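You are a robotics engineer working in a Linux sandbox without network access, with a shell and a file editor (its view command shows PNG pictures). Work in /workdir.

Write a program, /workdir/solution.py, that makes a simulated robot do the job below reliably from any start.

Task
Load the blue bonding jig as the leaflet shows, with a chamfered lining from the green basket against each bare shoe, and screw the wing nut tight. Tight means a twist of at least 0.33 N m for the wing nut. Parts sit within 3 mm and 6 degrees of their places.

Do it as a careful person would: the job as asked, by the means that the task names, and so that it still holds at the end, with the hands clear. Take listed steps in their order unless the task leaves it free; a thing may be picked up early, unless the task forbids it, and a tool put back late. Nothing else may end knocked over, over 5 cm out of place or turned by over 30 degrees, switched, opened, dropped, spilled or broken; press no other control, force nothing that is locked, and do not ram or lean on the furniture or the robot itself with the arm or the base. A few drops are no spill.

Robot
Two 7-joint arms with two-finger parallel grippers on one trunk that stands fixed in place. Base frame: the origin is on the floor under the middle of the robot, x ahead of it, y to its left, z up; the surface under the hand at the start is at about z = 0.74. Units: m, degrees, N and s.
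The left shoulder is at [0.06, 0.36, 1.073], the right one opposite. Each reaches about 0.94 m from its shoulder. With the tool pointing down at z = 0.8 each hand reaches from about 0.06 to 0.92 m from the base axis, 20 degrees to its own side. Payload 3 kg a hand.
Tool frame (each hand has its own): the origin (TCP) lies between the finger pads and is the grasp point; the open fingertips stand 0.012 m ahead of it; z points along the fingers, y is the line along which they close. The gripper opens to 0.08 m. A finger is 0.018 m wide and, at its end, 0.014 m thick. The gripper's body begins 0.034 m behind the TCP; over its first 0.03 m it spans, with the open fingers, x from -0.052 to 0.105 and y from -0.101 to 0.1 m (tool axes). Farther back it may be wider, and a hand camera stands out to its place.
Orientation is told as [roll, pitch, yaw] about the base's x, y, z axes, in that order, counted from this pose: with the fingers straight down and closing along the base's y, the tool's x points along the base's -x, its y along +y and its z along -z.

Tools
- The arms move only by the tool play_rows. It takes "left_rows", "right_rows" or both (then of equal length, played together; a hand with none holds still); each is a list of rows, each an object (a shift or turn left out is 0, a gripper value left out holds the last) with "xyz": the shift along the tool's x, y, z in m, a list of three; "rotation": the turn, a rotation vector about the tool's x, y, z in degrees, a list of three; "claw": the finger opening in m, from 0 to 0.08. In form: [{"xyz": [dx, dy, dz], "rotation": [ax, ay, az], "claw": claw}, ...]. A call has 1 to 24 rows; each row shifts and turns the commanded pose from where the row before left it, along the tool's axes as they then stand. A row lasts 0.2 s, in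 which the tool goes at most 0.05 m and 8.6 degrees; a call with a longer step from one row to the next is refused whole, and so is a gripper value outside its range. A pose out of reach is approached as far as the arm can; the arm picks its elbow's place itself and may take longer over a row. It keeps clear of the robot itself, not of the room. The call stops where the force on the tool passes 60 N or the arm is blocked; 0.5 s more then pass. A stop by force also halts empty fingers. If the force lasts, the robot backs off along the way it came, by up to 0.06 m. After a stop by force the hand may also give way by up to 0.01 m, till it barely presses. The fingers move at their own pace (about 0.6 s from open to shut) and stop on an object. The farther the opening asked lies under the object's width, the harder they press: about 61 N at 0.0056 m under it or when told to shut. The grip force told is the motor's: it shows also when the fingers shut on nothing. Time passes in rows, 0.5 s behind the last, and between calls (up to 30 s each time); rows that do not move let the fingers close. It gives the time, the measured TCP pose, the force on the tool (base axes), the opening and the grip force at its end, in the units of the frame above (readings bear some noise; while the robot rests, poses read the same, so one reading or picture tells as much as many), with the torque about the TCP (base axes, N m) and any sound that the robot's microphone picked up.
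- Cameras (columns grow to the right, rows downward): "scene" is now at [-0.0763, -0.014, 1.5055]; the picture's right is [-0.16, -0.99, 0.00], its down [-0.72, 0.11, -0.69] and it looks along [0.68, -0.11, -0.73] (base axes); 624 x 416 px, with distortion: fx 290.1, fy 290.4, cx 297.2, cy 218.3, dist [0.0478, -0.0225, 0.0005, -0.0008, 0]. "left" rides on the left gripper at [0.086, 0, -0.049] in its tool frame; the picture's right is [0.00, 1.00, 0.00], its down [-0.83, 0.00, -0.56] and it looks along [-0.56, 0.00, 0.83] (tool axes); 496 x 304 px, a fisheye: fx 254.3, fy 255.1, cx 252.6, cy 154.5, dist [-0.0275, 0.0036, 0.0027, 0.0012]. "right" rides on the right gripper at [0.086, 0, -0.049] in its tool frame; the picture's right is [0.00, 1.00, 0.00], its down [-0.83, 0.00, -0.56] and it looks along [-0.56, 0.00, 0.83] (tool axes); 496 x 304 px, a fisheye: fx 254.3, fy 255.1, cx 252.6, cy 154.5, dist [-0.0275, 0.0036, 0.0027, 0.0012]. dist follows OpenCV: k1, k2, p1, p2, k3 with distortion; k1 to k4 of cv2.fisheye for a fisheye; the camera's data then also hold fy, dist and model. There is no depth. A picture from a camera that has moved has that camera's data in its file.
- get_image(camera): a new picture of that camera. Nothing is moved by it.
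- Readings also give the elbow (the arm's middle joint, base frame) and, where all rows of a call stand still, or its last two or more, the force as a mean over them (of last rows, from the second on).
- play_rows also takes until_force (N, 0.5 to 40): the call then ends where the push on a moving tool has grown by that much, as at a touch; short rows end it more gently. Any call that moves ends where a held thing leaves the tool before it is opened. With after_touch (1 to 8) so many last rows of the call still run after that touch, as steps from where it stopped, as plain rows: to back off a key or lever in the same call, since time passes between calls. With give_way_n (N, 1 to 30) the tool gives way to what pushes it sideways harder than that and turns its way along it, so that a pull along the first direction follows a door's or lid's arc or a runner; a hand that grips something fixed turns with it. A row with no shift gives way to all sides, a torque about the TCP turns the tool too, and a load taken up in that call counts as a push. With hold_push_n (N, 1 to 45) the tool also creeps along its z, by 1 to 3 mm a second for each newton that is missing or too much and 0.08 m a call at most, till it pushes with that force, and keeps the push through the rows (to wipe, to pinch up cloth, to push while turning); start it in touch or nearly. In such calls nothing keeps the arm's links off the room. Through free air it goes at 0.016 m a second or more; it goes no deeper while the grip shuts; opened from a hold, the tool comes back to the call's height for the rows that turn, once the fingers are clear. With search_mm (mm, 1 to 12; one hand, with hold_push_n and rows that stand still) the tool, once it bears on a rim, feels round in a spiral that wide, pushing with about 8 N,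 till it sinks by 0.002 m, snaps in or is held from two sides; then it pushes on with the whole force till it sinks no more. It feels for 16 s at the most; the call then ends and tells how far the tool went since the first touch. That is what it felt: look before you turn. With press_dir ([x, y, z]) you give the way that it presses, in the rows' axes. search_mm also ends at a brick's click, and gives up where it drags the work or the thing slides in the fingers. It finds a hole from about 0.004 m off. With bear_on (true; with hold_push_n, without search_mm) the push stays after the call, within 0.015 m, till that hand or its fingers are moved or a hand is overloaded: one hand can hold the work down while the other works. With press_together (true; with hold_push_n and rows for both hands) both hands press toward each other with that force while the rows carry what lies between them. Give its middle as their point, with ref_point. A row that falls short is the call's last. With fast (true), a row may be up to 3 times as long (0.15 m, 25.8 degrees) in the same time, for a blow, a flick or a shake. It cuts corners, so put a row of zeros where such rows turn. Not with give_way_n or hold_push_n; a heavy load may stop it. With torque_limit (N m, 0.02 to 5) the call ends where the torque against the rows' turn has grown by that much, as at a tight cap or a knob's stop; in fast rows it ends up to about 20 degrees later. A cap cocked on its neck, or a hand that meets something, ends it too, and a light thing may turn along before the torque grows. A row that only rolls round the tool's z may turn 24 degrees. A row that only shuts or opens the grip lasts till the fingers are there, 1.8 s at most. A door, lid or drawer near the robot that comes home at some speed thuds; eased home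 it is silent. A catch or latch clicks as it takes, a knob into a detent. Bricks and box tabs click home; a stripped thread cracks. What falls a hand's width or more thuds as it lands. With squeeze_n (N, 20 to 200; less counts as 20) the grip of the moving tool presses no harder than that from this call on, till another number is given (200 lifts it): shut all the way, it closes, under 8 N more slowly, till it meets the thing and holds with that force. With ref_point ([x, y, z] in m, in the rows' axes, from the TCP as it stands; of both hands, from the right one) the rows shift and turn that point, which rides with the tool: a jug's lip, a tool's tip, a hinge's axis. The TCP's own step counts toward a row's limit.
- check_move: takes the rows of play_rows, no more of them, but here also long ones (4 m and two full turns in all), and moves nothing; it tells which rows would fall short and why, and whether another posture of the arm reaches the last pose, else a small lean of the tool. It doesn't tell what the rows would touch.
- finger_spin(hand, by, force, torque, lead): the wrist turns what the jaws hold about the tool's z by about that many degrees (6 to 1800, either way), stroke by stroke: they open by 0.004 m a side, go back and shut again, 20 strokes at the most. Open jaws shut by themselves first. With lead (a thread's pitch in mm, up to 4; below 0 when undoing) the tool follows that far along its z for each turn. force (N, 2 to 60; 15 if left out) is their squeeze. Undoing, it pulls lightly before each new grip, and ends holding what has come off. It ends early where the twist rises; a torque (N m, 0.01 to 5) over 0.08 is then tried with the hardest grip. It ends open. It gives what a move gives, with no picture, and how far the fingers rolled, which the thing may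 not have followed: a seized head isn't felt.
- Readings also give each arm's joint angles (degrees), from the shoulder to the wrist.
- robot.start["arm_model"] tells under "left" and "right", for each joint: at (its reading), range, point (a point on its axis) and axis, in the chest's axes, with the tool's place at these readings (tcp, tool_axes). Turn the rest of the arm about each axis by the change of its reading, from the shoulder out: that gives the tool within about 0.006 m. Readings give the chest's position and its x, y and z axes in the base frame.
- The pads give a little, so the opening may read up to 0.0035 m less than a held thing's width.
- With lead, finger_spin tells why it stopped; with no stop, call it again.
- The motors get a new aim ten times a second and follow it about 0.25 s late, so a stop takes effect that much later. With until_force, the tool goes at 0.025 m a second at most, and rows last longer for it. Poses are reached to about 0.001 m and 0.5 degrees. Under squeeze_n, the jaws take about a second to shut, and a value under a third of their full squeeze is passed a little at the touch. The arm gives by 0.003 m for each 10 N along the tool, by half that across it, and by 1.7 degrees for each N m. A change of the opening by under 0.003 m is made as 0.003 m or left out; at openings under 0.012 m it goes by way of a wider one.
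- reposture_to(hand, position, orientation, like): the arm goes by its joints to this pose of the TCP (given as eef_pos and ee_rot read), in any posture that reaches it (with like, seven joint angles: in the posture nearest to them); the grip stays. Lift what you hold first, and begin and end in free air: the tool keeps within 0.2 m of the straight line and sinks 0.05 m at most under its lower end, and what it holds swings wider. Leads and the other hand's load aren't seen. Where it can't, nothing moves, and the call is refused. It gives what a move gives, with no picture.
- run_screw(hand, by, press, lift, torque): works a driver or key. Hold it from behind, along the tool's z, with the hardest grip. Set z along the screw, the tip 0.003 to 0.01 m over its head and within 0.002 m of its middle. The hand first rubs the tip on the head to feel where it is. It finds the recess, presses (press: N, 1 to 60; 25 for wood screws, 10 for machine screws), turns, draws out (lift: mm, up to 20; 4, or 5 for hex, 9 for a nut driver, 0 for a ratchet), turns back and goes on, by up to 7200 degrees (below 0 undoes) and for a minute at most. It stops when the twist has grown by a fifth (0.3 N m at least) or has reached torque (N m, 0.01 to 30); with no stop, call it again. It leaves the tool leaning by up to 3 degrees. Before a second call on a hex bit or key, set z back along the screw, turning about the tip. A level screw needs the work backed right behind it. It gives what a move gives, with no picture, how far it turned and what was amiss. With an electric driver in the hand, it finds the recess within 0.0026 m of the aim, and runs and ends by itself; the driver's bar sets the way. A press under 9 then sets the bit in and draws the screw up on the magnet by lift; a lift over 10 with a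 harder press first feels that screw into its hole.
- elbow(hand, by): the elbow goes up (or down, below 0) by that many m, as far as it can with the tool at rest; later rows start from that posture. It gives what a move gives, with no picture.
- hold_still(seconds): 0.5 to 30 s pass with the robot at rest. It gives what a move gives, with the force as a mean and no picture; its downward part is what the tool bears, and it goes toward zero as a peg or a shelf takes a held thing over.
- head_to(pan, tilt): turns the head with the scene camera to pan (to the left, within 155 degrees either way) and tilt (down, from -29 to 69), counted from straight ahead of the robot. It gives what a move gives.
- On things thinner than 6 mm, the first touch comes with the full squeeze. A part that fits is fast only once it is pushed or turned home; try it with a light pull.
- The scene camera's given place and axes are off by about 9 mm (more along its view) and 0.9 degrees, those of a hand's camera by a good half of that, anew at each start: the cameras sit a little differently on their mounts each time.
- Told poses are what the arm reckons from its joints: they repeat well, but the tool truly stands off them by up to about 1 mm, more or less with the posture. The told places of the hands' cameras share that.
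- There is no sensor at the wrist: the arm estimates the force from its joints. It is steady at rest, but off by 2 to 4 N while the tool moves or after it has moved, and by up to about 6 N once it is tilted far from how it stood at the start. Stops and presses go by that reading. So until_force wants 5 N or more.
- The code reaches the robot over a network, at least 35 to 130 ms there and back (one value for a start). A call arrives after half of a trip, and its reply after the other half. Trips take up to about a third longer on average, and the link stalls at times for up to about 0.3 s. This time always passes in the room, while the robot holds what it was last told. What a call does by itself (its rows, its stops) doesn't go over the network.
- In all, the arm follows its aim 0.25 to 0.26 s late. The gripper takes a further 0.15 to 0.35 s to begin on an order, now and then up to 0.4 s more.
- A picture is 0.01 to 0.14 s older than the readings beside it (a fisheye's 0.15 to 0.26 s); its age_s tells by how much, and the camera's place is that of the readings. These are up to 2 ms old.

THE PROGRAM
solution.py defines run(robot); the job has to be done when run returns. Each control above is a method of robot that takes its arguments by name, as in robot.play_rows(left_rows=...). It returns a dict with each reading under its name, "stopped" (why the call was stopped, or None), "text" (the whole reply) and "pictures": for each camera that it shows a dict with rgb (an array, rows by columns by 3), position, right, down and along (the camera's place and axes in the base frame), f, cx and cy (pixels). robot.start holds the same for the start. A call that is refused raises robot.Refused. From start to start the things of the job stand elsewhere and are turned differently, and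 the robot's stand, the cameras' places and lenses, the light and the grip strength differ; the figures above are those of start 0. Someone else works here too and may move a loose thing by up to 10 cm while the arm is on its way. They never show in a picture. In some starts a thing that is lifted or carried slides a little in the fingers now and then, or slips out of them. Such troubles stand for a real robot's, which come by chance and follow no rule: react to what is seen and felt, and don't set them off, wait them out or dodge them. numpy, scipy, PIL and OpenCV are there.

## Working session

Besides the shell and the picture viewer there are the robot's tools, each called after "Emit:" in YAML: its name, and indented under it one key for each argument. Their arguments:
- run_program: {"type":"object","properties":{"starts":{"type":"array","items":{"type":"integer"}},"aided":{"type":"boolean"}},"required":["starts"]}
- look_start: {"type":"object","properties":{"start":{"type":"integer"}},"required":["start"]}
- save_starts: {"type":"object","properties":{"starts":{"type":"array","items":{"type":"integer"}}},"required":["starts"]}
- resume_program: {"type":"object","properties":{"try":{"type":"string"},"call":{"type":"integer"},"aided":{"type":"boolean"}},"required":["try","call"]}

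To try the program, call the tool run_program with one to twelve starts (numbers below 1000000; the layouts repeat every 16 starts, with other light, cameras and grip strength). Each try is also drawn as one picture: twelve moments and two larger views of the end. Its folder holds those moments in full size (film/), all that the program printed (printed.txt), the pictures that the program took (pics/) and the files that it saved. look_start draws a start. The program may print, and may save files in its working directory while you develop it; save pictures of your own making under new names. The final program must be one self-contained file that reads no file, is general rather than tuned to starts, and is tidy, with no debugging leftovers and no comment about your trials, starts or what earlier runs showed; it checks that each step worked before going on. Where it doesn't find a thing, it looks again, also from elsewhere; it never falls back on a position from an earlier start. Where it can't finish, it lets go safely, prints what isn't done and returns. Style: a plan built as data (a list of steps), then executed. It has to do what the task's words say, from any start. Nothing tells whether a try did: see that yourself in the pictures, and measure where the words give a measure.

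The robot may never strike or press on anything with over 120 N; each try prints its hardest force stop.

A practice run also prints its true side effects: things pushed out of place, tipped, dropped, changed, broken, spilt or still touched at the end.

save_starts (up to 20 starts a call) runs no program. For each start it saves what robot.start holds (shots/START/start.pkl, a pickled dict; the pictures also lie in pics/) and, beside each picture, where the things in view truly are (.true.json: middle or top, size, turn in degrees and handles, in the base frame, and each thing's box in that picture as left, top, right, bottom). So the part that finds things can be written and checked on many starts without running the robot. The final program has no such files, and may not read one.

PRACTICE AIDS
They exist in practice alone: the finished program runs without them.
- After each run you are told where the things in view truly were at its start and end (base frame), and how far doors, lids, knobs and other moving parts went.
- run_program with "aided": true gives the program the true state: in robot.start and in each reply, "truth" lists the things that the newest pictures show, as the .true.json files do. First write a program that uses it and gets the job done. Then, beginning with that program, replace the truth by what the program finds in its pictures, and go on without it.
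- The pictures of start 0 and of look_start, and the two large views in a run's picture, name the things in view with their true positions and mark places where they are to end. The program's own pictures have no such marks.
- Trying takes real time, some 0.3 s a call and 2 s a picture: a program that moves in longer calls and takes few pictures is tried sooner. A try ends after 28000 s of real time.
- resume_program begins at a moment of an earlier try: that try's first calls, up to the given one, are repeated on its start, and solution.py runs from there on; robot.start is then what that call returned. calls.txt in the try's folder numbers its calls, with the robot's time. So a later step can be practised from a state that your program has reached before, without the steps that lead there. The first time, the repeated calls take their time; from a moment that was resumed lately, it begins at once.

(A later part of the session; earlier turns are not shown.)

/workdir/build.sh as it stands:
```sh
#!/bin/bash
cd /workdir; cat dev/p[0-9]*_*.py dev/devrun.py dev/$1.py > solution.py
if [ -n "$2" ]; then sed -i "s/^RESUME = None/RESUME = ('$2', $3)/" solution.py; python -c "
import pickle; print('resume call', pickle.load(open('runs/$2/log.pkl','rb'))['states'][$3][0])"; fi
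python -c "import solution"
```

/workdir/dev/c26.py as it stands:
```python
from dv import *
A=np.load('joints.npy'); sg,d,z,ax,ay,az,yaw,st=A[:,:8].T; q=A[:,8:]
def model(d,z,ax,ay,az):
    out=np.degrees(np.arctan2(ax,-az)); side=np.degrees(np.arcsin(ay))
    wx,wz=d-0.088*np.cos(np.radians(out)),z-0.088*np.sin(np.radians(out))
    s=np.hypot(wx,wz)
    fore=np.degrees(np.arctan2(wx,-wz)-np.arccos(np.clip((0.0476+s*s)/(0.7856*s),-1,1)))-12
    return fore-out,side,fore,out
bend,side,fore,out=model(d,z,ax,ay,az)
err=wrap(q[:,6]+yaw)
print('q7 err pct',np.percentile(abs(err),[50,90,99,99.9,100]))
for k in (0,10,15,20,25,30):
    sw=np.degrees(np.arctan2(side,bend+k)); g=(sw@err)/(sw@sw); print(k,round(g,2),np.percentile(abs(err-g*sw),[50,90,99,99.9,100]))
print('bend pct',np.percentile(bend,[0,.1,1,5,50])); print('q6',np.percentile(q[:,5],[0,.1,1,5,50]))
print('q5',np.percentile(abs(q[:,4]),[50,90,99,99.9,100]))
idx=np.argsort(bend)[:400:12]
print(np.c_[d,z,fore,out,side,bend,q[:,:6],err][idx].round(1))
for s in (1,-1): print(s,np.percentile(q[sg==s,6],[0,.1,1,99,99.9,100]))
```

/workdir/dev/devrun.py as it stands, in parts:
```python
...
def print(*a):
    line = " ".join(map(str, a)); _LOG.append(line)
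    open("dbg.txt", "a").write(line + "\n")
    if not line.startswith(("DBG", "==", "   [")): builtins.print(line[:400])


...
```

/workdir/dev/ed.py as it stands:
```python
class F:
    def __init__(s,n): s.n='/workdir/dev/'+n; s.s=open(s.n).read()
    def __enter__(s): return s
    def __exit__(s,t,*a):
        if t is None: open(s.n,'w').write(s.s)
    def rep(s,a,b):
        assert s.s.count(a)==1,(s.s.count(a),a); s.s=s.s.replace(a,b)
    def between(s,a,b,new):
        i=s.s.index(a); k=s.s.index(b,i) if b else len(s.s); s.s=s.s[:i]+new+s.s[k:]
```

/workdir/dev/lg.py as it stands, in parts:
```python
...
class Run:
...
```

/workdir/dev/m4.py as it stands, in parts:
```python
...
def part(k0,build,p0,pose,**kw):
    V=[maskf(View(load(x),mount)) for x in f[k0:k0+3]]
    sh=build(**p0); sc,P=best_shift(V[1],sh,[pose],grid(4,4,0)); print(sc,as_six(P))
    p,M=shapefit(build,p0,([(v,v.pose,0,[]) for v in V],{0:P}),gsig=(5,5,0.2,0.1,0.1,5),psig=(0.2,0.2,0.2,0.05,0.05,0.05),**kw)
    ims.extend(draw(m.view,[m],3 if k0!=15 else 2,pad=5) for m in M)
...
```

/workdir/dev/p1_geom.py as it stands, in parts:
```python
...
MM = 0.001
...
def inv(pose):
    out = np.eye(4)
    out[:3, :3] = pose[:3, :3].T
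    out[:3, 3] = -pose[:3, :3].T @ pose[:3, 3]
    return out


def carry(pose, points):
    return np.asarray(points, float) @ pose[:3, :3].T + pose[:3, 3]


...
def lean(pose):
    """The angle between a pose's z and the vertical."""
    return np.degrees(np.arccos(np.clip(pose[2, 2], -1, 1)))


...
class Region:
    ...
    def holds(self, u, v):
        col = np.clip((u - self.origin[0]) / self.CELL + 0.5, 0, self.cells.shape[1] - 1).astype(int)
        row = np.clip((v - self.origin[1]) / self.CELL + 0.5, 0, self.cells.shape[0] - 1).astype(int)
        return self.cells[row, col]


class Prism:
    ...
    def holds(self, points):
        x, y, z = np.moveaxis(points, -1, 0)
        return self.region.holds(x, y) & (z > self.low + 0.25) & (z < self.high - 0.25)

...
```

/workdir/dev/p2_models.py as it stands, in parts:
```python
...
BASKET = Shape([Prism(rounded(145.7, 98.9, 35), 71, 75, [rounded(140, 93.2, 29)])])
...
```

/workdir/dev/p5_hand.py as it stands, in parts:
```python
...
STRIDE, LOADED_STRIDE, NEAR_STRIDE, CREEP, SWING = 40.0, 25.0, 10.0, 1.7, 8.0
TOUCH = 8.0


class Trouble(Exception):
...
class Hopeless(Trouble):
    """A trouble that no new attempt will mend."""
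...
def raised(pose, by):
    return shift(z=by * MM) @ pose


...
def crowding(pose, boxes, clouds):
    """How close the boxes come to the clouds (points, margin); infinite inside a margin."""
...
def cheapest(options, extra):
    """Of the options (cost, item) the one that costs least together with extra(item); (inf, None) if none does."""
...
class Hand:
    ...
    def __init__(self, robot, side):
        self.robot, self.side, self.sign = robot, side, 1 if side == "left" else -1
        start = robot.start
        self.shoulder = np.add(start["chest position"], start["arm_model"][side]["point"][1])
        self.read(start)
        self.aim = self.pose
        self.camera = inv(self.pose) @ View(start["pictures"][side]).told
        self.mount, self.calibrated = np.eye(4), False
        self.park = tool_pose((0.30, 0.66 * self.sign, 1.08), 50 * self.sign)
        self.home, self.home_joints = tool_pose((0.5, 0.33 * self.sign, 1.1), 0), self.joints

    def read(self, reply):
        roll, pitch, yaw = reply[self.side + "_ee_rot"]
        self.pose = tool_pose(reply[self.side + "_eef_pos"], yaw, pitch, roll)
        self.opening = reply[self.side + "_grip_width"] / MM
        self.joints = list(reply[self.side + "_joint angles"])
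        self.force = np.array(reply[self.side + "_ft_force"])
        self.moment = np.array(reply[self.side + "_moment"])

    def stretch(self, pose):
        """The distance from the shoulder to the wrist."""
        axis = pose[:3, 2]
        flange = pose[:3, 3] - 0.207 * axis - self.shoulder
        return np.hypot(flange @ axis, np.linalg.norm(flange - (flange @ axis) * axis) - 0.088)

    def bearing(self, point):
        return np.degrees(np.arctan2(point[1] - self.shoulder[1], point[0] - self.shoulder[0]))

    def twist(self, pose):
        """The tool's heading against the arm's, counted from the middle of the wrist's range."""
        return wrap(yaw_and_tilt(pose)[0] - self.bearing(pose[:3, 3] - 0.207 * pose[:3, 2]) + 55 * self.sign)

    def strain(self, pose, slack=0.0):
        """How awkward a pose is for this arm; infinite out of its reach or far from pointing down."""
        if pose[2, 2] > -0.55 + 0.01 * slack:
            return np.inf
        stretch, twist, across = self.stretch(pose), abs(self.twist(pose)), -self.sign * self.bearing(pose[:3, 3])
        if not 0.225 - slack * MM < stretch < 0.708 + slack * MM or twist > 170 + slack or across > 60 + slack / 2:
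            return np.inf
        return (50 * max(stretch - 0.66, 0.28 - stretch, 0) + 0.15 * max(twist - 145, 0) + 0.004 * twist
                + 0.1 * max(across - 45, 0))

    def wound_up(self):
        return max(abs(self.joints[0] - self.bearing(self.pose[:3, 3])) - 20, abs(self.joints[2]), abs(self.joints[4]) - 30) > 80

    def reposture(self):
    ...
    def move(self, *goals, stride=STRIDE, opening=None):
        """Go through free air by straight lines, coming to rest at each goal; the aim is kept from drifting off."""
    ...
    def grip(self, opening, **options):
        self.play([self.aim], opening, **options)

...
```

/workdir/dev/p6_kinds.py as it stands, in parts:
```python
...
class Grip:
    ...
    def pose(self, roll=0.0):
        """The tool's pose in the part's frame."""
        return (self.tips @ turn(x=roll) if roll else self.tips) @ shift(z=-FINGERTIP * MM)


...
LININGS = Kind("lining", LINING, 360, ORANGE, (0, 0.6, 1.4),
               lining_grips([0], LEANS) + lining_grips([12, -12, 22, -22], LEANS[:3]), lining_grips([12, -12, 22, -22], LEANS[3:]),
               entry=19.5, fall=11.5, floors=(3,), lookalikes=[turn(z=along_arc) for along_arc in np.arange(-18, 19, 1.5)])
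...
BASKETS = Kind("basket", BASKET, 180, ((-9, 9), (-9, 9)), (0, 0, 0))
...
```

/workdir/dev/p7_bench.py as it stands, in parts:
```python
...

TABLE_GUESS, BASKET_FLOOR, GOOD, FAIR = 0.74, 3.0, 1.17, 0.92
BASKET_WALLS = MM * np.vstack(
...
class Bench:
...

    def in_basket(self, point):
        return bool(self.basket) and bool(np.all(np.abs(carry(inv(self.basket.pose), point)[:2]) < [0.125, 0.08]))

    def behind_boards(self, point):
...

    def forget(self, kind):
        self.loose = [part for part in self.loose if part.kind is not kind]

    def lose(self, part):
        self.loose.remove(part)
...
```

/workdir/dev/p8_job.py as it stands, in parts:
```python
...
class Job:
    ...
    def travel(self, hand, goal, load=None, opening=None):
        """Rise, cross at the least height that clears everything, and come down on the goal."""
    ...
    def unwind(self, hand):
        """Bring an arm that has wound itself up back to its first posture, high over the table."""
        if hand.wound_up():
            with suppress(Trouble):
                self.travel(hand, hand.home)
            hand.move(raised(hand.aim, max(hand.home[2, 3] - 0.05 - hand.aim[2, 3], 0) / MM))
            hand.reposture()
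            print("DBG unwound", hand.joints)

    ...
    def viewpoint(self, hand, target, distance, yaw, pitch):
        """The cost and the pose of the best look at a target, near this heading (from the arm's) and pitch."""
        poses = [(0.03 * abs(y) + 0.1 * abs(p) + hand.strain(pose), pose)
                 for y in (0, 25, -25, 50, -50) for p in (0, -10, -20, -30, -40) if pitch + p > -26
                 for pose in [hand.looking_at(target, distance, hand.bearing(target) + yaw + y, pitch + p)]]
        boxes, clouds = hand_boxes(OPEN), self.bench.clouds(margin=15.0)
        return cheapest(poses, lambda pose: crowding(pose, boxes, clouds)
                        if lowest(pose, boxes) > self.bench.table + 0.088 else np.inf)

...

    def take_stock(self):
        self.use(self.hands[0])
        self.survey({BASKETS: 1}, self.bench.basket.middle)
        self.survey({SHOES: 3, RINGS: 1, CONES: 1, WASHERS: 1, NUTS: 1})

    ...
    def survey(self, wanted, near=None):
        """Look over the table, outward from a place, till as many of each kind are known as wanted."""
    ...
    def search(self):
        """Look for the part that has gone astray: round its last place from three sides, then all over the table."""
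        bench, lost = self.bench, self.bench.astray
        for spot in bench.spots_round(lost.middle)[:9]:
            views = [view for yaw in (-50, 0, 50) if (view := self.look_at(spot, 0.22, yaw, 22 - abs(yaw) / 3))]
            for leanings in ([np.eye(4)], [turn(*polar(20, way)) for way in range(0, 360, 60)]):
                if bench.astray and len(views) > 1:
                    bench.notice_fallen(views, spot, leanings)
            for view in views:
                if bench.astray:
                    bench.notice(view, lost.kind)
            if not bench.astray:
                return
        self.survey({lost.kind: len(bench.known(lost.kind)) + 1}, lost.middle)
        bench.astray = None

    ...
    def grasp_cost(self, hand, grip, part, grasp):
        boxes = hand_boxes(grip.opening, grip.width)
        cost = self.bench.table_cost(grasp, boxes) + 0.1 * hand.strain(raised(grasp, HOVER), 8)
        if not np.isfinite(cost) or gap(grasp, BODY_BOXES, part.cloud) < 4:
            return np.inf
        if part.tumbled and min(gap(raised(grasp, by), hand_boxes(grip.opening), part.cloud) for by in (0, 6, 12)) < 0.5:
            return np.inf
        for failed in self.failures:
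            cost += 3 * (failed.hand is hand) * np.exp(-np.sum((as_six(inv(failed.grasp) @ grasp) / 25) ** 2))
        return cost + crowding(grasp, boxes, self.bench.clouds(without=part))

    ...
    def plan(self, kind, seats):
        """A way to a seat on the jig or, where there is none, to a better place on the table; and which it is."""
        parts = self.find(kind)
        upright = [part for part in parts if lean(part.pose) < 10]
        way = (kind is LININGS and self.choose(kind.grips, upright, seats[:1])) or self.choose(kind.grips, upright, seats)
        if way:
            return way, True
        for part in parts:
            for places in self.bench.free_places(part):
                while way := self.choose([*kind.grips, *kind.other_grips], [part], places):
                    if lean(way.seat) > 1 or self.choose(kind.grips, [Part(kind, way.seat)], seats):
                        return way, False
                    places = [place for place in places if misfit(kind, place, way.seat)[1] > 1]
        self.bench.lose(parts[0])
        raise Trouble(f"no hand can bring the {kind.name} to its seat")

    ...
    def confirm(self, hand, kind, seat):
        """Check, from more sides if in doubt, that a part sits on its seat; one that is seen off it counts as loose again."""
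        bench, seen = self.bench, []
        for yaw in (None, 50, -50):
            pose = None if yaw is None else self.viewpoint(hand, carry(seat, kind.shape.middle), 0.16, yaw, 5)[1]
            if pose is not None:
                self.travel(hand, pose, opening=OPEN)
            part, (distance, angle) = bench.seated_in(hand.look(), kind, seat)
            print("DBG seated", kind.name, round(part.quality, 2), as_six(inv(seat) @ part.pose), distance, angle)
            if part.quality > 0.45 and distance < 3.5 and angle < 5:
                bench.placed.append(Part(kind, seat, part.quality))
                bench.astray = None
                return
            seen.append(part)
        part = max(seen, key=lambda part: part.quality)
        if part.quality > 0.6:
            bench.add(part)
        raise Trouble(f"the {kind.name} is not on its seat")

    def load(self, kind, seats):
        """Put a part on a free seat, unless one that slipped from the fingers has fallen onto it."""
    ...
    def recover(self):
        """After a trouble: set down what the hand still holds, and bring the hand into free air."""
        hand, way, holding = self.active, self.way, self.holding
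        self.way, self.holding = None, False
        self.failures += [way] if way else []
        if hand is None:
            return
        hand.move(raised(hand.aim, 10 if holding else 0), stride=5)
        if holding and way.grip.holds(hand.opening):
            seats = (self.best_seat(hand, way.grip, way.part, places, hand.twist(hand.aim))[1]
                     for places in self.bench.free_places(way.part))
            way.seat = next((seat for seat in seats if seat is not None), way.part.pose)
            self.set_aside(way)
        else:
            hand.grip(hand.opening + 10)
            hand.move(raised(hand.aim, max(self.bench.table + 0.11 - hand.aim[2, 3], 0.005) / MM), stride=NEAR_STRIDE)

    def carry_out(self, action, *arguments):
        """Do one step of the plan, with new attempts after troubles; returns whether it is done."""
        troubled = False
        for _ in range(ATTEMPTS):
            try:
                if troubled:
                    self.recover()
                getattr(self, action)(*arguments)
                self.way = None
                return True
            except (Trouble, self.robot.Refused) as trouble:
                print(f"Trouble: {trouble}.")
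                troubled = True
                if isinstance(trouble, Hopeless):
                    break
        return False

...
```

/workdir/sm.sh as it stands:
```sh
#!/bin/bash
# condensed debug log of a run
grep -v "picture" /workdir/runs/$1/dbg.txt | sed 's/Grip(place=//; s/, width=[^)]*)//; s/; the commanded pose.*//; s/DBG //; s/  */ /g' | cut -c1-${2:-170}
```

```bash
cd /workdir/dev && cat >> c26.py <<'E'
print('----')
L=np.flatnonzero(sg==1); L=L[np.argsort(yaw[L])][::len(L)//14]
print(np.c_[yaw,side,bend,q,err][L].round(0))
from lg import *
r=Run('026_start13'); print(np.array(r.start['arm_model']['left']['axis']).round(2), r.start['arm_model']['left']['at'], r.start['left_ee_rot'])
E
python c26.py | sed -n '/----/,$p'
```

```text
----
[[-174.   -0.   22.   -8.   40.   40.  125.  -48.   32. -142.   44.]
 [-145.    9.   37.    9.   59.   22.   72.  -40.   43. -124.   90.]
 [ -67.   20.   55.   17.   39.   19.   95.  -37.   62.  -46. -113.]
 [ -57.   -0.   43.    4.   51.   16.   88.  -18.   44.  -47. -105.]
 [ -50.   -0.   39.   13.   40.   11.  103.  -11.   39.  -43.  -93.]
 [ -44.    6.   45.   11.   45.    4.   96.  -13.   46.  -37.  -81.]
 [ -26.  -15.  -20.   12.   41.   22.  127.  -21.  -18.  -14.  -40.]
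 [  -1.    0.   63.  -29.  -31.  -21.  146.  -12.   64.    9.    8.]
 [   0.   -0.   58.   23.   36.    5.   88.   -4.   58.    2.    2.]
 [   0.    0.   63.   13.  -22.   14.  160.    5.   64.   -4.   -4.]
 [  26.    0.   44.   17.   51.    2.   85.   -2.   44.   27.   53.]
 [  39.    5.   50.   48.   50.  -18.   75.   11.   50.   34.   73.]
 [  48.   -0.   49.   20.   49.   -3.   82.    3.   49.   46.   94.]
 [  54.  -18.   72.   39.   47.  -10.   73.   26.   75.   44.   98.]
 [ 166.   -0.   38.  -15.   48.   59.  111.  -53.   54. -162.    5.]]
[[ 0.    0.   -1.  ]
 [-0.01  1.    0.  ]
 [ 0.41  0.01 -0.91]
 [ 0.08  1.    0.04]
 [-0.84  0.04  0.55]
 [ 0.05  1.   -0.  ]
 [ 0.    0.    1.  ]] [-0.84, -24.07, 5.66, 147.22, 2.76, 56.8, 2.81] [0.0, 0.0, 0.0]
```

```bash
cd /workdir/dev && sed -i '/print(.----.)/,$d; s/err=wrap(q\[:,6\]+yaw)/err=wrap(q[:,6]-sg*yaw); side=-sg*side/; /^idx=/d; /np.c_\[d,z,fore/d' c26.py && cat >> c26.py <<'E'
ok=abs(q[:,4])<140
print('plain',np.percentile(err[ok],[0,1,10,50,90,99,100]))
for k in (0,5,10,15,20):
    sw=np.degrees(np.arctan2(side,bend+k)); X=np.c_[sw,np.ones(len(sw))][ok]; g=np.linalg.lstsq(X,err[ok])[0]; print(k,g,np.percentile(err[ok]-X@g,[0,1,10,50,90,99,100]))
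n=2200
print('normal-ish: bend',np.percentile(bend[:n],[0,.1,1,5]),'swing',np.percentile(abs(np.degrees(np.arctan2(side,bend+10)))[:n],[90,99,100]),'q5',np.percentile(abs(q[:n,4]),[90,99,100]))
E
python c26.py | tail -7; ls ../runs/02[1346]_start*/log.pkl | wc -l
```

```text
plain [-76.73 -52.7   -5.78   9.05  23.35  55.85  98.93]
0 [-0.07  8.71] [-78.4  -56.9  -14.22   0.39  14.31  56.78  96.75]
5 [-0.1   8.73] [-76.25 -55.77 -14.15   0.3   14.61  57.93  98.71]
10 [-0.18  8.77] [-69.3  -51.82 -13.81   0.19  14.2   59.12 105.1 ]
15 [-0.28  8.75] [-63.   -52.5  -13.4    0.23  13.79  57.27 110.92]
20 [-0.35  8.7 ] [-60.52 -51.73 -12.99   0.27  13.75  55.56 113.96]
normal-ish: bend [-9.09 -9.   -7.61 12.12] swing [15.2  67.78 80.83] q5 [41.21 70.6  73.3 ]
15
```

```bash
cd /workdir/dev && cat > e30.py <<'E'
from ed import F
with F('p5_hand.py') as f:
    f.between('    def stretch(self, pose):','    def bearing(','''    def posture(self, pose):
        """The distance from the shoulder to the wrist, and the angle by which the hand bends down from the forearm."""
        axis = pose[:3, 2]
        flange = pose[:3, 3] - HAND_LENGTH * axis - self.shoulder
        stretch = np.hypot(flange @ axis, np.linalg.norm(flange - (flange @ axis) * axis) - WRIST_OFFSET)
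        away = np.linalg.norm(flange[:2])
        outward = np.arctan2(axis[:2] @ flange[:2] / away, -axis[2])
        to_wrist = np.arctan2(away - WRIST_OFFSET * np.cos(outward), WRIST_OFFSET * np.sin(outward) - flange[2])
        at_wrist = np.arccos(min((FOREARM ** 2 - UPPER_ARM ** 2 + stretch ** 2) / (2 * FOREARM * stretch), 1))
        return stretch, np.degrees(to_wrist - at_wrist - outward) - FOREARM_CRANK

''')
    f.rep('''        stretch, twist, across = self.stretch(pose), abs(self.twist(pose)), -self.sign * self.bearing(pose[:3, 3])
        if not 0.225 - slack * MM < stretch < 0.708 + slack * MM or twist > 170 + slack or across > 60 + slack / 2:
            return np.inf
        return (50 * max(stretch - 0.66, 0.28 - stretch, 0) + 0.15 * max(twist - 145, 0) + 0.004 * twist
                + 0.1 * max(across - 45, 0))
''','''        (stretch, bend), twist, across = self.posture(pose), abs(self.twist(pose)), -self.sign * self.bearing(pose[:3, 3])
        if max(225 - stretch / MM, stretch / MM - 708, twist - 170, 2 * (across - 60), -24 - bend) > slack:
            return np.inf
        return (50 * max(stretch - 0.66, 0.28 - stretch, 0) + 0.15 * max(twist - 145, 0) + 0.004 * twist
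                + 0.1 * max(across - 45, 0) + 0.12 * max(10 - bend, 0))
''')
    f.rep('self.bearing(pose[:3, 3] - 0.207 * pose[:3, 2])','self.bearing(pose[:3, 3] - HAND_LENGTH * pose[:3, 2])')
    f.rep('TOUCH = 8.0\n','TOUCH = 8.0\nUPPER_ARM, FOREARM, FOREARM_CRANK, WRIST_OFFSET, HAND_LENGTH = 0.327, 0.393, 12.0, 0.088, 0.207\n')
    f.rep('''        return max(abs(self.joints[0] - self.bearing(self.pose[:3, 3])) - 20, abs(self.joints[2]), abs(self.joints[4]) - 30) > 80
''','''        """Whether the arm has left its usual posture or has a joint at its end."""
        shoulder = self.joints[0] + self.sign * self.bearing(self.pose[:3, 3])
        return (max(abs(shoulder) - 20, abs(self.joints[2]), abs(self.joints[4]) - 15) > 80
                or np.abs(self.ranges.T - self.joints).min() < 1.5)
''')
    f.rep('        self.read(start)\n','        self.ranges = np.array(start["arm_model"][side]["range"])\n        self.read(start)\n')
with F('p8_job.py') as f:
    f.rep('''            with suppress(Trouble):
                self.travel(hand, hand.home)
            hand.move(raised(hand.aim, max(hand.home[2, 3] - 0.05 - hand.aim[2, 3], 0) / MM))
''','''            with suppress(Trouble):
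                hand.move(raised(hand.aim, max(self.bench.table + 0.27 - hand.aim[2, 3], 0) / MM), stride=LOADED_STRIDE)
''')
    f.rep('''        if holding and way.grip.holds(hand.opening):
''','''        if holding and way.grip.holds(hand.opening):
            self.unwind(hand)
''')
    f.rep('hand.grip(hand.opening + 10)','hand.grip(way.grip.opening if way else hand.opening + 14)')
    f.rep('''                self.recover()
                if self.active:
''','''                self.recover()
                if self.active:
                    self.unwind(self.active)
''')
E
python e30.py; python - <<'E'
import numpy as np
A=np.load('joints.npy'); q=A[:,8:]
R=np.array([[-164.0, 164.0], [-99.0, 99.0], [-164.0, 164.0], [6.0, 174.0], [-164.0, 164.0], [-33.0, 179.0], [-209.0, 119.0]])
print(q.min(0),q.max(0)); print(np.percentile(abs(q[:,2]),[90,99,99.9]))
print(q[A[:,0]==1][:5])
E
```

```text
[-150.5  -89.2 -143.8   48.5 -156.1  -33.2 -174.6] [163.9  79.  138.7 172.2  88.6 109.4 119.8]
[ 37.01   128.102  138.6703]
[[-26.7 -32.  -22.6 146.2 -13.   64.2   9.9]
 [-29.  -31.5 -20.4 146.4 -11.6  63.9   8.7]
 [-28.1 -31.4 -21.3 146.2 -12.1  64.2   8.7]
 [ 15.2  38.8  10.6  85.8  -6.9  71.4   4. ]
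 [ 17.8  38.1  15.2  96.  -34.7  60.8 -47.2]]
```

```bash
cd /workdir/dev && cat > e31.py <<'E'
from ed import F
with F('p7_bench.py') as f:
    f.rep('''    def in_basket(self, point):
        return bool(self.basket) and bool(np.all(np.abs(carry(inv(self.basket.pose), point)[:2]) < [0.125, 0.08]))
''','''    def in_basket(self, point, half=(0.122, 0.076)):
        return bool(np.all(np.abs(carry(inv(self.basket.pose), point)[:2]) < half))

    def screened(self, point, eye):
        """Whether the basket's wall stands between a point and an eye."""
        at_rim = point + (eye - point) * np.clip((self.table + BASKET_HEIGHT * MM - point[2]) / (eye[2] - point[2]), 0, 1)
        return self.in_basket(point) != self.in_basket(at_rim, BASKET.box[1, :2])
''')
    f.rep('TABLE_GUESS, BASKET_FLOOR, GOOD, FAIR = 0.74, 3.0,','TABLE_GUESS, BASKET_HEIGHT, GOOD, FAIR = 0.74, 76.0,')
    f.rep('''    def forget(self, kind):
        self.loose = [part for part in self.loose if part.kind is not kind]

''','')
with F('p8_job.py') as f:
    f.rep('''        for failed in self.failures:
''','''        cost += 5 * self.bench.screened(part.middle, (raised(grasp, 15) @ hand.camera)[:3, 3])
        for failed in self.failures:
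''')
    f.rep('''        return cheapest(poses, lambda pose: crowding(pose, boxes, clouds)
''','''        return cheapest(poses, lambda pose: crowding(pose, boxes, clouds) + 3 * self.bench.screened(target, (pose @ hand.camera)[:3, 3])
''')
E
python e31.py; grep -n BASKET_FLOOR p*.py; cd ..; ./build.sh t7
```

```text
(no output)
```

Emit:
run_program:
  starts: [3,9,4,7]
  aided: true

```text
start 3: the program ran to its end; ended at 1090 s after 496 calls; force stops 0; side effects: none; picture: runs/027_start3/film.png
truly, at the start (base frame, m): clamp ring middle [0.567, -0.209, 0.748], turned 20.0 degrees; spreader cone middle [0.651, 0.012, 0.754], turned 90.0 degrees; chamfered lining middle [0.494, 0.206, 0.754], turned -22.0 degrees; bare clutch shoe middle [0.37, -0.128, 0.751], turned -116.0 degrees; chamfered lining middle [0.549, 0.201, 0.754], turned -15.0 degrees; bare clutch shoe middle [0.424, -0.227, 0.751], turned -97.0 degrees; chamfered lining middle [0.599, 0.176, 0.754], turned -8.0 degrees; bare clutch shoe middle [0.33, -0.221, 0.751], turned -162.0 degrees; thick washer middle [0.341, 0.02, 0.755], turned 89.0 degrees; wing nut middle [0.695, -0.064, 0.752], turned 39.0 degrees; green basket middle [0.55, 0.195, 0.779], turned -16.0 degrees; leaflet middle [0.851, 0.004, 0.873], turned -87.0 degrees; red-taped bundle middle [0.496, -0.36, 0.751], turned 79.0 degrees; washer rest middle [0.341, 0.02, 0.747], turned -91.0 degrees; blue-taped bundle middle [0.617, -0.41, 0.751], turned -99.0 degrees
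truly, at the end (base frame, m): clamp ring middle [0.567, -0.209, 0.748], turned 20.0 degrees; spreader cone middle [0.651, 0.012, 0.754], turned 90.0 degrees; chamfered lining middle [0.494, 0.206, 0.754], turned -22.0 degrees; bare clutch shoe middle [0.518, 0.021, 0.765], turned 62.0 degrees; chamfered lining middle [0.549, 0.201, 0.754], turned -15.0 degrees; bare clutch shoe middle [0.47, -0.008, 0.765], turned -179.0 degrees; chamfered lining middle [0.599, 0.176, 0.754], turned -8.0 degrees; bare clutch shoe middle [0.518, -0.036, 0.765], turned -59.0 degrees; thick washer middle [0.341, 0.02, 0.755], turned 89.0 degrees; wing nut middle [0.695, -0.064, 0.752], turned 39.0 degrees; brown mailer front wall middle [0.371, -0.649, 0.742], turned to 0.0 degrees (shut 90.0, open 0.0); brown mailer right front ear middle [0.374, -0.768, 0.742], turned to -0.0 degrees (shut 90.0, open 0.0); brown mailer left front ear middle [0.371, -0.53, 0.742], turned to -0.0 degrees (shut 90.0, open 0.0); brown mailer middle [0.459, -0.648, 0.742], turned -89.0 degrees; brown mailer right outer wall middle [0.46, -0.773, 0.742], turned to 0.0 degrees (shut 90.0, open 0.0); brown mailer left outer wall middle [0.457, -0.523, 0.742], turned to 0.0 degrees (shut 90.0, open 0.0)
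truly, parts that move: brown mailer front wall turns from 90 (shut) to 0 (open) degrees: 0 at the start, 0 to 0 on the way, 0 at the end; brown mailer right front ear turns from 90 (shut) to 0 (open) degrees: -0 at the start, -0 to -0 on the way, -0 at the end; brown mailer left front ear turns from 90 (shut) to 0 (open) degrees: -0 at the start, -0 to -0 on the way, -0 at the end; brown mailer right outer wall turns from 90 (shut) to 0 (open) degrees: 0 at the start, 0 to 0 on the way, 0 at the end; brown mailer left outer wall turns from 90 (shut) to 0 (open) degrees: 0 at the start, 0 to 0 on the way, 0 at the end; brown mailer left inner wall turns from 90 (shut) to 0 (open) degrees: 0 at the start, 0 to 0 on the way, 0 at the end; brown mailer left wall top turns from 90 (shut) to 0 (open) degrees: 0 at the start, 0 to 0 on the way, 0 at the end; brown mailer left back ear turns from 90 (shut) to 0 (open) degrees: 0 at the start, 0 to 0 on the way, 0 at the end
Trouble: the shoe slipped from the fingers.
Trouble: the shoe slipped from the fingers.
Trouble: no grip brings the shoe to its seat.
Trouble: the shoe slipped from the fingers.
Trouble: no grip brings the shoe to its seat.
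Trouble: the shoe slipped from the fingers.
Trouble: the shoe slipped from the fingers.
Trouble: the shoe slipped from the fingers.
ALL DONE

start 9: the program ran to its end; ended at 715 s after 247 calls; force stops 0; side effects: none; picture: runs/027_start9/film.png
truly, at the start (base frame, m): clamp ring middle [0.625, -0.583, 0.745], turned 74.0 degrees; spreader cone middle [0.666, -0.337, 0.751], turned -5.0 degrees; chamfered lining middle [0.487, -0.189, 0.751], turned 0.0 degrees; bare clutch shoe middle [0.377, -0.491, 0.748], turned 173.0 degrees; chamfered lining middle [0.541, -0.173, 0.751], turned 7.0 degrees; bare clutch shoe middle [0.474, -0.529, 0.748], turned -84.0 degrees; chamfered lining middle [0.596, -0.177, 0.751], turned 14.0 degrees; bare clutch shoe middle [0.447, -0.622, 0.748], turned -43.0 degrees; thick washer middle [0.41, -0.39, 0.752], turned 112.0 degrees; wing nut middle [0.662, -0.467, 0.749], turned -176.0 degrees; washer rest middle [0.41, -0.39, 0.744], turned -68.0 degrees; green basket middle [0.543, -0.178, 0.776], turned 6.0 degrees; red-taped bundle middle [0.548, -0.737, 0.748], turned -97.0 degrees; brown mailer left inner wall middle [0.515, -0.844, 0.739], turned to 0.0 degrees (shut 90.0, open 0.0)
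truly, at the end (base frame, m): clamp ring middle [0.625, -0.583, 0.745], turned 74.0 degrees; spreader cone middle [0.666, -0.337, 0.751], turned -5.0 degrees; chamfered lining middle [0.488, -0.181, 0.751], turned 0.0 degrees; bare clutch shoe middle [0.487, -0.267, 0.748], turned -95.0 degrees; chamfered lining middle [0.541, -0.165, 0.751], turned 7.0 degrees; bare clutch shoe middle [0.548, -0.415, 0.762], turned -56.0 degrees; chamfered lining middle [0.597, -0.17, 0.751], turned 13.0 degrees; bare clutch shoe middle [0.607, -0.281, 0.754], turned -14.0 degrees; thick washer middle [0.41, -0.39, 0.752], turned 112.0 degrees; wing nut middle [0.662, -0.467, 0.749], turned -176.0 degrees; red-taped bundle middle [0.548, -0.737, 0.748], turned -97.0 degrees; brown mailer left inner wall middle [0.515, -0.844, 0.739], turned to 0.0 degrees (shut 90.0, open 0.0); washer rest middle [0.41, -0.39, 0.744], turned -68.0 degrees; brown mailer left front ear middle [0.435, -0.919, 0.739], turned to -0.0 degrees (shut 90.0, open 0.0)
truly, parts that move: brown mailer left inner wall turns from 90 (shut) to 0 (open) degrees: 0 at the start, 0 to 0 on the way, 0 at the end; brown mailer left front ear turns from 90 (shut) to 0 (open) degrees: -0 at the start, -0 to -0 on the way, -0 at the end; brown mailer left wall top turns from 90 (shut) to 0 (open) degrees: 0 at the start, 0 to 0 on the way, 0 at the end; brown mailer left outer wall turns from 90 (shut) to 0 (open) degrees: 0 at the start, 0 to 0 on the way, 0 at the end; brown mailer left back ear turns from 90 (shut) to 0 (open) degrees: 0 at the start, 0 to 0 on the way, 0 at the end
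Trouble: the shoe slipped from the fingers.
Trouble: the shoe slipped from the fingers.
Trouble: the shoe slipped from the fingers.
Trouble: the shoe slipped from the fingers.
Trouble: no hand can bring the shoe to its seat.
Trouble: no hand can bring the shoe to its seat.
Trouble: no hand can bring the shoe to its seat.
Trouble: no hand can bring the shoe to its seat.
Trouble: no hand can bring the shoe to its seat.
Trouble: no hand can bring the shoe to its seat.
Trouble: no hand can bring the shoe to its seat.
Trouble: no hand can bring the shoe to its seat.
NOT DONE put the second shoe on its pins

start 4: the program ran to its end; ended at 589 s after 329 calls; force stops 0; side effects: none; picture: runs/027_start4/film.png
truly, at the start (base frame, m): clamp ring middle [0.589, -0.168, 0.754], turned 118.0 degrees; spreader cone middle [0.65, 0.078, 0.76], turned -5.0 degrees; chamfered lining middle [0.376, 0.181, 0.76], turned 2.0 degrees; bare clutch shoe middle [0.355, -0.101, 0.757], turned 179.0 degrees; chamfered lining middle [0.429, 0.199, 0.76], turned 9.0 degrees; bare clutch shoe middle [0.459, -0.229, 0.757], turned -89.0 degrees; chamfered lining middle [0.485, 0.196, 0.76], turned 16.0 degrees; bare clutch shoe middle [0.36, -0.214, 0.757], turned 109.0 degrees; thick washer middle [0.436, -0.111, 0.761], turned 94.0 degrees; wing nut middle [0.667, -0.038, 0.759], turned -4.0 degrees; green basket middle [0.431, 0.194, 0.785], turned 8.0 degrees; blue-taped bundle middle [0.63, -0.372, 0.757], turned -94.0 degrees; red-taped bundle middle [0.505, -0.328, 0.757], turned -96.0 degrees; washer rest middle [0.436, -0.111, 0.753], turned -86.0 degrees; leaflet middle [0.828, 0.109, 0.88], turned -79.0 degrees; brown mailer left inner wall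 middle [0.473, -0.436, 0.748], turned to 0.0 degrees (shut 90.0, open 0.0)
truly, at the end (base frame, m): clamp ring middle [0.589, -0.168, 0.754], turned 118.0 degrees; spreader cone middle [0.65, 0.078, 0.76], turned -5.0 degrees; chamfered lining middle [0.376, 0.181, 0.76], turned 2.0 degrees; bare clutch shoe middle [0.501, -0.007, 0.771], turned -55.0 degrees; chamfered lining middle [0.429, 0.199, 0.76], turned 9.0 degrees; bare clutch shoe middle [0.45, 0.017, 0.771], turned -175.0 degrees; chamfered lining middle [0.485, 0.196, 0.76], turned 16.0 degrees; bare clutch shoe middle [0.496, 0.049, 0.771], turned 66.0 degrees; thick washer middle [0.425, -0.08, 0.749], turned 103.0 degrees; wing nut middle [0.667, -0.038, 0.759], turned -4.0 degrees; brown mailer front wall middle [0.404, -0.63, 0.748], turned to 0.0 degrees (shut 90.0, open 0.0); brown mailer right front ear middle [0.416, -0.749, 0.748], turned to -0.0 degrees (shut 90.0, open 0.0); brown mailer left front ear middle [0.394, -0.511, 0.748], turned to -0.0 degrees (shut 90.0, open 0.0); brown mailer middle [0.49, -0.622, 0.748], turned -85.0 degrees; brown mailer right outer wall middle [0.502, -0.746, 0.748], turned to 0.0 degrees (shut 90.0, open 0.0); brown mailer right wall top middle [0.505, -0.778, 0.748], turned to 0.0 degrees (shut 90.0, open 0.0)
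truly, parts that move: brown mailer left inner wall turns from 90 (shut) to 0 (open) degrees: 0 at the start, 0 to 0 on the way, 0 at the end; brown mailer front wall turns from 90 (shut) to 0 (open) degrees: 0 at the start, 0 to 0 on the way, 0 at the end; brown mailer right front ear turns from 90 (shut) to 0 (open) degrees: -0 at the start, -0 to -0 on the way, -0 at the end; brown mailer left front ear turns from 90 (shut) to 0 (open) degrees: -0 at the start, -0 to -0 on the way, -0 at the end; brown mailer right outer wall turns from 90 (shut) to 0 (open) degrees: 0 at the start, 0 to 0 on the way, 0 at the end; brown mailer right wall top turns from 90 (shut) to 0 (open) degrees: 0 at the start, 0 to 0 on the way, 0 at the end; brown mailer left wall top turns from 90 (shut) to 0 (open) degrees: 0 at the start, 0 to 0 on the way, 0 at the end; brown mailer left outer wall turns from 90 (shut) to 0 (open) degrees: 0 at the start, 0 to 0 on the way, 0 at the end
Trouble: the shoe slipped from the fingers.
Trouble: the shoe slipped from the fingers.
Trouble: the shoe slipped from the fingers.
Trouble: the shoe slipped from the fingers.
Trouble: the shoe slipped from the fingers.
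Trouble: the shoe slipped from the fingers.
ALL DONE

start 7: the program ran to its end; ended at 691 s after 356 calls; force stops 0; side effects: none; picture: runs/027_start7/film.png
truly, at the start (base frame, m): clamp ring middle [0.817, -0.136, 0.739], turned 133.0 degrees; spreader cone middle [0.751, 0.139, 0.745], turned -49.0 degrees; chamfered lining middle [0.457, 0.086, 0.745], turned 48.0 degrees; bare clutch shoe middle [0.62, -0.201, 0.742], turned 69.0 degrees; chamfered lining middle [0.482, 0.137, 0.745], turned 55.0 degrees; bare clutch shoe middle [0.683, -0.173, 0.742], turned 49.0 degrees; chamfered lining middle [0.522, 0.175, 0.745], turned 62.0 degrees; bare clutch shoe middle [0.69, -0.278, 0.742], turned -175.0 degrees; thick washer middle [0.524, -0.101, 0.746], turned 155.0 degrees; wing nut middle [0.752, 0.002, 0.743], turned 146.0 degrees; green basket middle [0.487, 0.135, 0.77], turned 54.0 degrees; washer rest middle [0.524, -0.101, 0.738], turned -25.0 degrees; leaflet middle [0.918, 0.208, 0.865], turned -40.0 degrees; red-taped bundle middle [0.893, -0.268, 0.742], turned 125.0 degrees
truly, at the end (base frame, m): clamp ring middle [0.817, -0.136, 0.739], turned 133.0 degrees; spreader cone middle [0.751, 0.139, 0.745], turned -49.0 degrees; chamfered lining middle [0.457, 0.086, 0.745], turned 48.0 degrees; bare clutch shoe middle [0.623, -0.04, 0.756], turned -134.0 degrees; chamfered lining middle [0.482, 0.137, 0.745], turned 55.0 degrees; bare clutch shoe middle [0.677, -0.025, 0.756], turned -14.0 degrees; chamfered lining middle [0.522, 0.175, 0.745], turned 62.0 degrees; bare clutch shoe middle [0.636, 0.015, 0.756], turned 106.0 degrees; thick washer middle [0.502, -0.118, 0.746], turned 152.0 degrees; wing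 nut middle [0.752, 0.002, 0.743], turned 146.0 degrees; door lever middle [0.576, 0.78, 1.013], turned to -0.0 degrees (shut 0.0, open 40.0); door middle [0.367, 0.979, 0.991], turned to 0.0 degrees (shut 0.0, open 100.0)
truly, parts that move: door lever turns from 0 (shut) to 40 (open) degrees: -0 at the start, -0 to -0 on the way, -0 at the end; door turns from 0 (shut) to 100 (open) degrees: 0 at the start, 0 to 0 on the way, 0 at the end; brown mailer left inner wall turns from 90 (shut) to 0 (open) degrees: 0 at the start, 0 to 0 on the way, 0 at the end; brown mailer left wall top turns from 90 (shut) to 0 (open) degrees: 0 at the start, 0 to 0 on the way, 0 at the end; brown mailer left front ear turns from 90 (shut) to 0 (open) degrees: -0 at the start, -0 to -0 on the way, -0 at the end
Trouble: the shoe slipped from the fingers.
Trouble: the shoe slipped from the fingers.
Trouble: the shoe slipped from the fingers.
Trouble: the shoe slipped from the fingers.
Trouble: the shoe slipped from the fingers.
Trouble: the shoe slipped from the fingers.
ALL DONE
```

```bash
cd /workdir && for s in 3 9; do echo "### $s"; ./sm.sh 027_start$s 110 | grep "choose\|fallen\|DROP\|Trouble\|unwound\|reach\|==\|stopped" | sed 's/\. / /g; s/\.\]/]/g' | cut -d';' -f1-2 | head -75; done
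```

```text
### 3
== step 0 find the jig call 0 cpu 1
== step 1 find the parts call 3 cpu 1
== step 2 put the first shoe on its pins call 23 cpu 29
choose 1.0 right [30.3 0 10.5] 80.0 lean 0 0 0 0
DROP at [-11.69 -82.85 36.6 ] 11.81779730400558
Trouble: the shoe slipped from the fingers.
fallen 1.56 [ 467 -145 750] 178; 1.14 [ 461 -147 750] 1
choose 1.2 right [30.3 0 10.5] 80.0 lean 0 0 0 0
DROP at [-21.33 -50.85 45.6 ] -1.0805677798802549
Trouble: the shoe slipped from the fingers.
fallen 1.54 [ 459 -117 750] 178; 1.21 [ 454 -119 750] 1
choose 2.6 right [30.3 0 12.15] 80.0 lean 0 0 16 16
== step 3 put the second shoe on its pins call 85 cpu 42
choose 9.3 right [31.45 -0 12.52] 80.0 lean 178 105 20 53
choose 17.3 left [30.3 0 9.75] 80.0 lean 179 105 23 53
choose 8.3 right [33.1 16.58 5.89] 38 lean 180 180 15 15
unwound [0.5, -19.7, 3.1, 135.2, 1.2, 64.6, 2.8]
fallen 1.50 [ 352 -189 751] 177; 1.20 [ 355 -194 751] 1
choose 9.3 right [31.45 -0 12.52] 80.0 lean 178 105 23 53
fallen 1.43 [ 442 -160 756] 89; 1.05 [ 442 -161 758] 90
choose 2.9 right [33.64 15.4 10.72] 38 lean 177 180 18 15
fallen 1.55 [338 -99 750] 179; 1.29 [ 342 -104 750] 1
choose 6.4 right [36.1 -0 8.2] 80.0 lean 89 30 15 45
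Trouble: no grip brings the shoe to its seat.
unwound [1.0, -19.8, 2.6, 135.3, 1.2, 64.5, 3.0]
fallen 1.46 [ 426 -173 750] 1; 1.43 [ 427 -173 750] 1
choose 2.2 right [30.3 0 10.5] 80.0 lean 0 0 0 0
DROP at [-41.18 -88.77 36.6 ] -10.80213975362614
Trouble: the shoe slipped from the fingers.
fallen 1.33 [ 440 -125 756] 92; 1.20 [ 439 -125 757] 90
choose 10.6 right [30.3 0 9.75] 80.0 lean 179 105 22 53
fallen 1.43 [ 367 -202 757] 92; 1.06 [ 366 -203 757] 90
choose 7.6 right [32.68 0 7.92] 80.0 lean 92 30 39 22
fallen 1.62 [ 459 -147 750] 178; 1.18 [ 454 -150 750] 1
choose 6.4 right [34.54 0 5.51] 80.0 lean 92 30 48 15
unwound [-0.2, -19.7, 3.8, 135.2, 1.4, 64.6, 2.5]
fallen 1.68 [ 338 -113 750] 179; 1.22 [ 336 -119 750] 1
choose 10.2 right [31.45 -0 12.52] 80.0 lean 178 105 20 53
Trouble: no grip brings the shoe to its seat.
fallen 1.41 [ 426 -173 755] 89; 1.07 [ 425 -173 758] 90
choose 12.1 right [30.3 0 9.75] 80.0 lean 179 105 44 30
fallen 1.39 [337 -96 756] 89; 1.36 [337 -96 756] 92
choose 7.5 right [32.42 0 7.63] 80.0 lean 89 30 44 15
fallen 1.47 [ 429 -174 750] 2; 1.39 [ 429 -174 750] 1
choose 2.1 right [30.3 0 10.5] 80.0 lean 0 0 0 0
DROP at [-13.68 -35.19 51.6 ] 2.5995777956787762
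Trouble: the shoe slipped from the fingers.
fallen 1.45 [341 -45 751] 1; 0.75 [ 516 -187 754] 1
choose 8.8 right [36.25 -0 8.97] 80.0 lean 89 30 8 52
fallen 1.55 [ 382 -169 750] 3; 1.52 [ 383 -169 751] 3
choose 1.2 right [30.3 0 10.5] 80.0 lean 0 0 0 0
== step 4 put the third shoe on its pins call 431 cpu 289
choose 1.8 right [30.3 0 10.5] 80.0 lean 0 0 0 0
DROP at [-85.33 -94.53 51.6 ] 50
Trouble: the shoe slipped from the fingers.
fallen 1.51 [ 398 -132 750] 3; 1.50 [ 398 -132 750] 3
choose 1.4 right [30.3 0 10.5] 80.0 lean 3 0 3 0
DROP at [-47.13 -24.37 69.6 ] 10.461638279090401
Trouble: the shoe slipped from the fingers.
fallen 1.49 [ 373 -161 750] 1; 1.41 [ 373 -161 750] 1
choose 2.6 right [30.3 0 10.5] 80.0 lean 0 0 0 0
### 9
== step 0 find the jig call 0 cpu 1
== step 1 find the parts call 3 cpu 1
== step 2 put the first shoe on its pins call 17 cpu 22
choose 0.9 right [30.3 0 10.5] 80.0 lean 0 0 0 0
DROP at [-17.55 -70.93 48.6 ] 6.919800749874426
Trouble: the shoe slipped from the fingers.
fallen 1.67 [ 548 -481 747] 1; 1.67 [ 548 -481 747] 1
choose 0.8 right [30.3 0 10.5] 80.0 lean 0 0 0 0
DROP at [ 15.94 -31.15 48.6 ] 10.972764652181546
Trouble: the shoe slipped from the fingers.
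fallen 1.72 [ 552 -445 767] 90; 1.37 [ 551 -444 771] 90
choose 12.8 right [30.3 0 9.75] 80.0 lean 90 0 38 52
fallen 1.74 [ 520 -521 747] 0; 1.74 [ 520 -521 747] 0
choose 0.8 right [30.3 0 10.5] 80.0 lean 0 0 0 0
== step 3 put the second shoe on its pins call 104 cpu 42
choose 0.9 right [30.3 0 10.5] 80.0 lean 0 0 0 0
DROP at [ 7.95 10.33 78.6 ] 50
Trouble: the shoe slipped from the fingers.
fallen 0.78 [ 547 -571 754] 89; 0.72 [ 556 -555 754] 90
fallen 1.00 [ 532 -544 758] 108; 0.95 [ 533 -540 756] 70
fallen 0.41 [ 479 -255 766] 88; 0.39 [ 474 -263 774] 89
fallen 0.89 [ 546 -409 771] 23; 0.37 [ 492 -263 776] 91
fallen 0.75 [ 589 -567 746] 5; 0.70 [ 687 -574 753] 89
fallen 0.85 [ 773 -503 761] 110; 0.74 [ 682 -571 771] 73
fallen 0.82 [ 348 -613 752] 92; 0.76 [ 400 -574 755] 91
fallen 1.00 [ 369 -545 778] 108; 0.92 [ 376 -492 761] 27
fallen 0.83 [ 569 -577 756] 176; 0.83 [ 566 -603 765] 7
fallen 0.83 [ 534 -554 759] 107; 0.81 [ 575 -595 771] 18
fallen 1.61 [ 606 -282 754] 90; 0.65 [ 750 -383 758] 90
choose 2.1 right [30.3 0 11.34] 80.0 lean 0 0 8 8
DROP at [13.34 26.16 78.6 ] 50
Trouble: the shoe slipped from the fingers.
fallen 0.79 [ 568 -560 759] 3; 0.78 [ 569 -555 759] 2
fallen 0.73 [ 543 -548 759] 70; 0.68 [ 541 -529 756] 104
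Trouble: no hand can bring the shoe to its seat.
fallen 1.63 [ 606 -282 754] 89; 0.86 [ 588 -240 774] 85
Trouble: no hand can bring the shoe to its seat.
fallen 1.34 [ 492 -268 748] 1; 1.27 [ 491 -269 751] 3
Trouble: no hand can bring the shoe to its seat.
fallen 1.53 [ 606 -282 755] 90; 0.00 [ 539 -224 752] 2
Trouble: no hand can bring the shoe to its seat.
fallen 1.64 [ 487 -269 752] 178; 1.34 [ 493 -268 748] 2
Trouble: no hand can bring the shoe to its seat.
fallen 1.53 [ 606 -282 754] 89; 0.00 [ 538 -222 751] 1
Trouble: no hand can bring the shoe to its seat.
fallen 1.31 [ 492 -268 748] 2; 1.22 [ 491 -269 750] 2
Trouble: no hand can bring the shoe to its seat.
fallen 1.59 [ 606 -282 755] 90; 0.00 [ 538 -222 752] 2
Trouble: no hand can bring the shoe to its seat.
```

```bash
cd /workdir && for d in runs/021_start*; do grep -B6 "DBG tight" $d/dbg.txt | grep "stroke\|tight" | tail -2 | sed 's/DBG //; s/  */ /g' | tr '\n' ' ' | cut -c1-190; echo; done | grep .
```

```text
stroke 0.9 4 [-0.8 0.2 1.7] [-0.13 -0.03 -0.33] 18.7 tight 0.9 [ 0.44 -0.84 1.47 0.38 -0.55 -179.94] 1.7057651171896875 0.46418771653053736 
stroke 0.9 1 [-0.8 0.4 2.2] [-0.15 0.02 0.17] 19.8 tight 0.73 [-0.22 0.16 0.17 0.8 0.14 55.65] 0.21247621698154417 1.7794954624447687 
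stroke 0.8 2 [-0.6 -0.9 0.5] [0.02 0.35 0.07] 19.5 tight 0.83 [ 0.02 -0.2 0.53 0.4 -0.87 144.24] 0.6285749400468036 1.8285033084239173 
stroke 0.5 3 [ 0.3 -0.5 0.7] [-0.08 0. 0.01] 18.7 tight 0.82 [ 0.28 0.18 0.08 -0.08 -0.47 -25.82] 0.2963183391057351 1.049183458383373 
```

```bash
cd /workdir/dev && cat > e32.py <<'E'
from ed import F
with F('p8_job.py') as f:
    f.rep('''        for part in parts:
            for places in''','''        for part in sorted(parts, key=lambda part: lean(part.pose)):
            for places in''')
    f.rep('''        bench, lost = self.bench, self.bench.astray
''','''        bench, lost = self.bench, self.bench.astray
        if lost.kind is LININGS:
            self.find_basket()
''')
    f.rep('''        self.survey({BASKETS: 1}, self.bench.basket.middle)
''','''        self.find_basket()
''')
    f.rep('''    def take_stock(self):
''','''    def find_basket(self):
        self.bench.basket.quality = 0.0
        self.survey({BASKETS: 1}, self.bench.basket.middle)

    def take_stock(self):
''')
    f.rep('''distance, angle)

    # ------------------------------------------------------------ carrying''','''distance, angle)
        if height > 3 and (part.quality < 0.45 or distance > 3):
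            raise Hopeless("the wing nut jams before it is down")

    # ------------------------------------------------------------ carrying''')
E
python e32.py; cd ..; ./build.sh t3; cp -r dev /workdir/bak/b; df -h /workdir | tail -1; du -sh runs
```

```text
/dev/vda        252G  2.4G   79G   3% /
891M	runs
```

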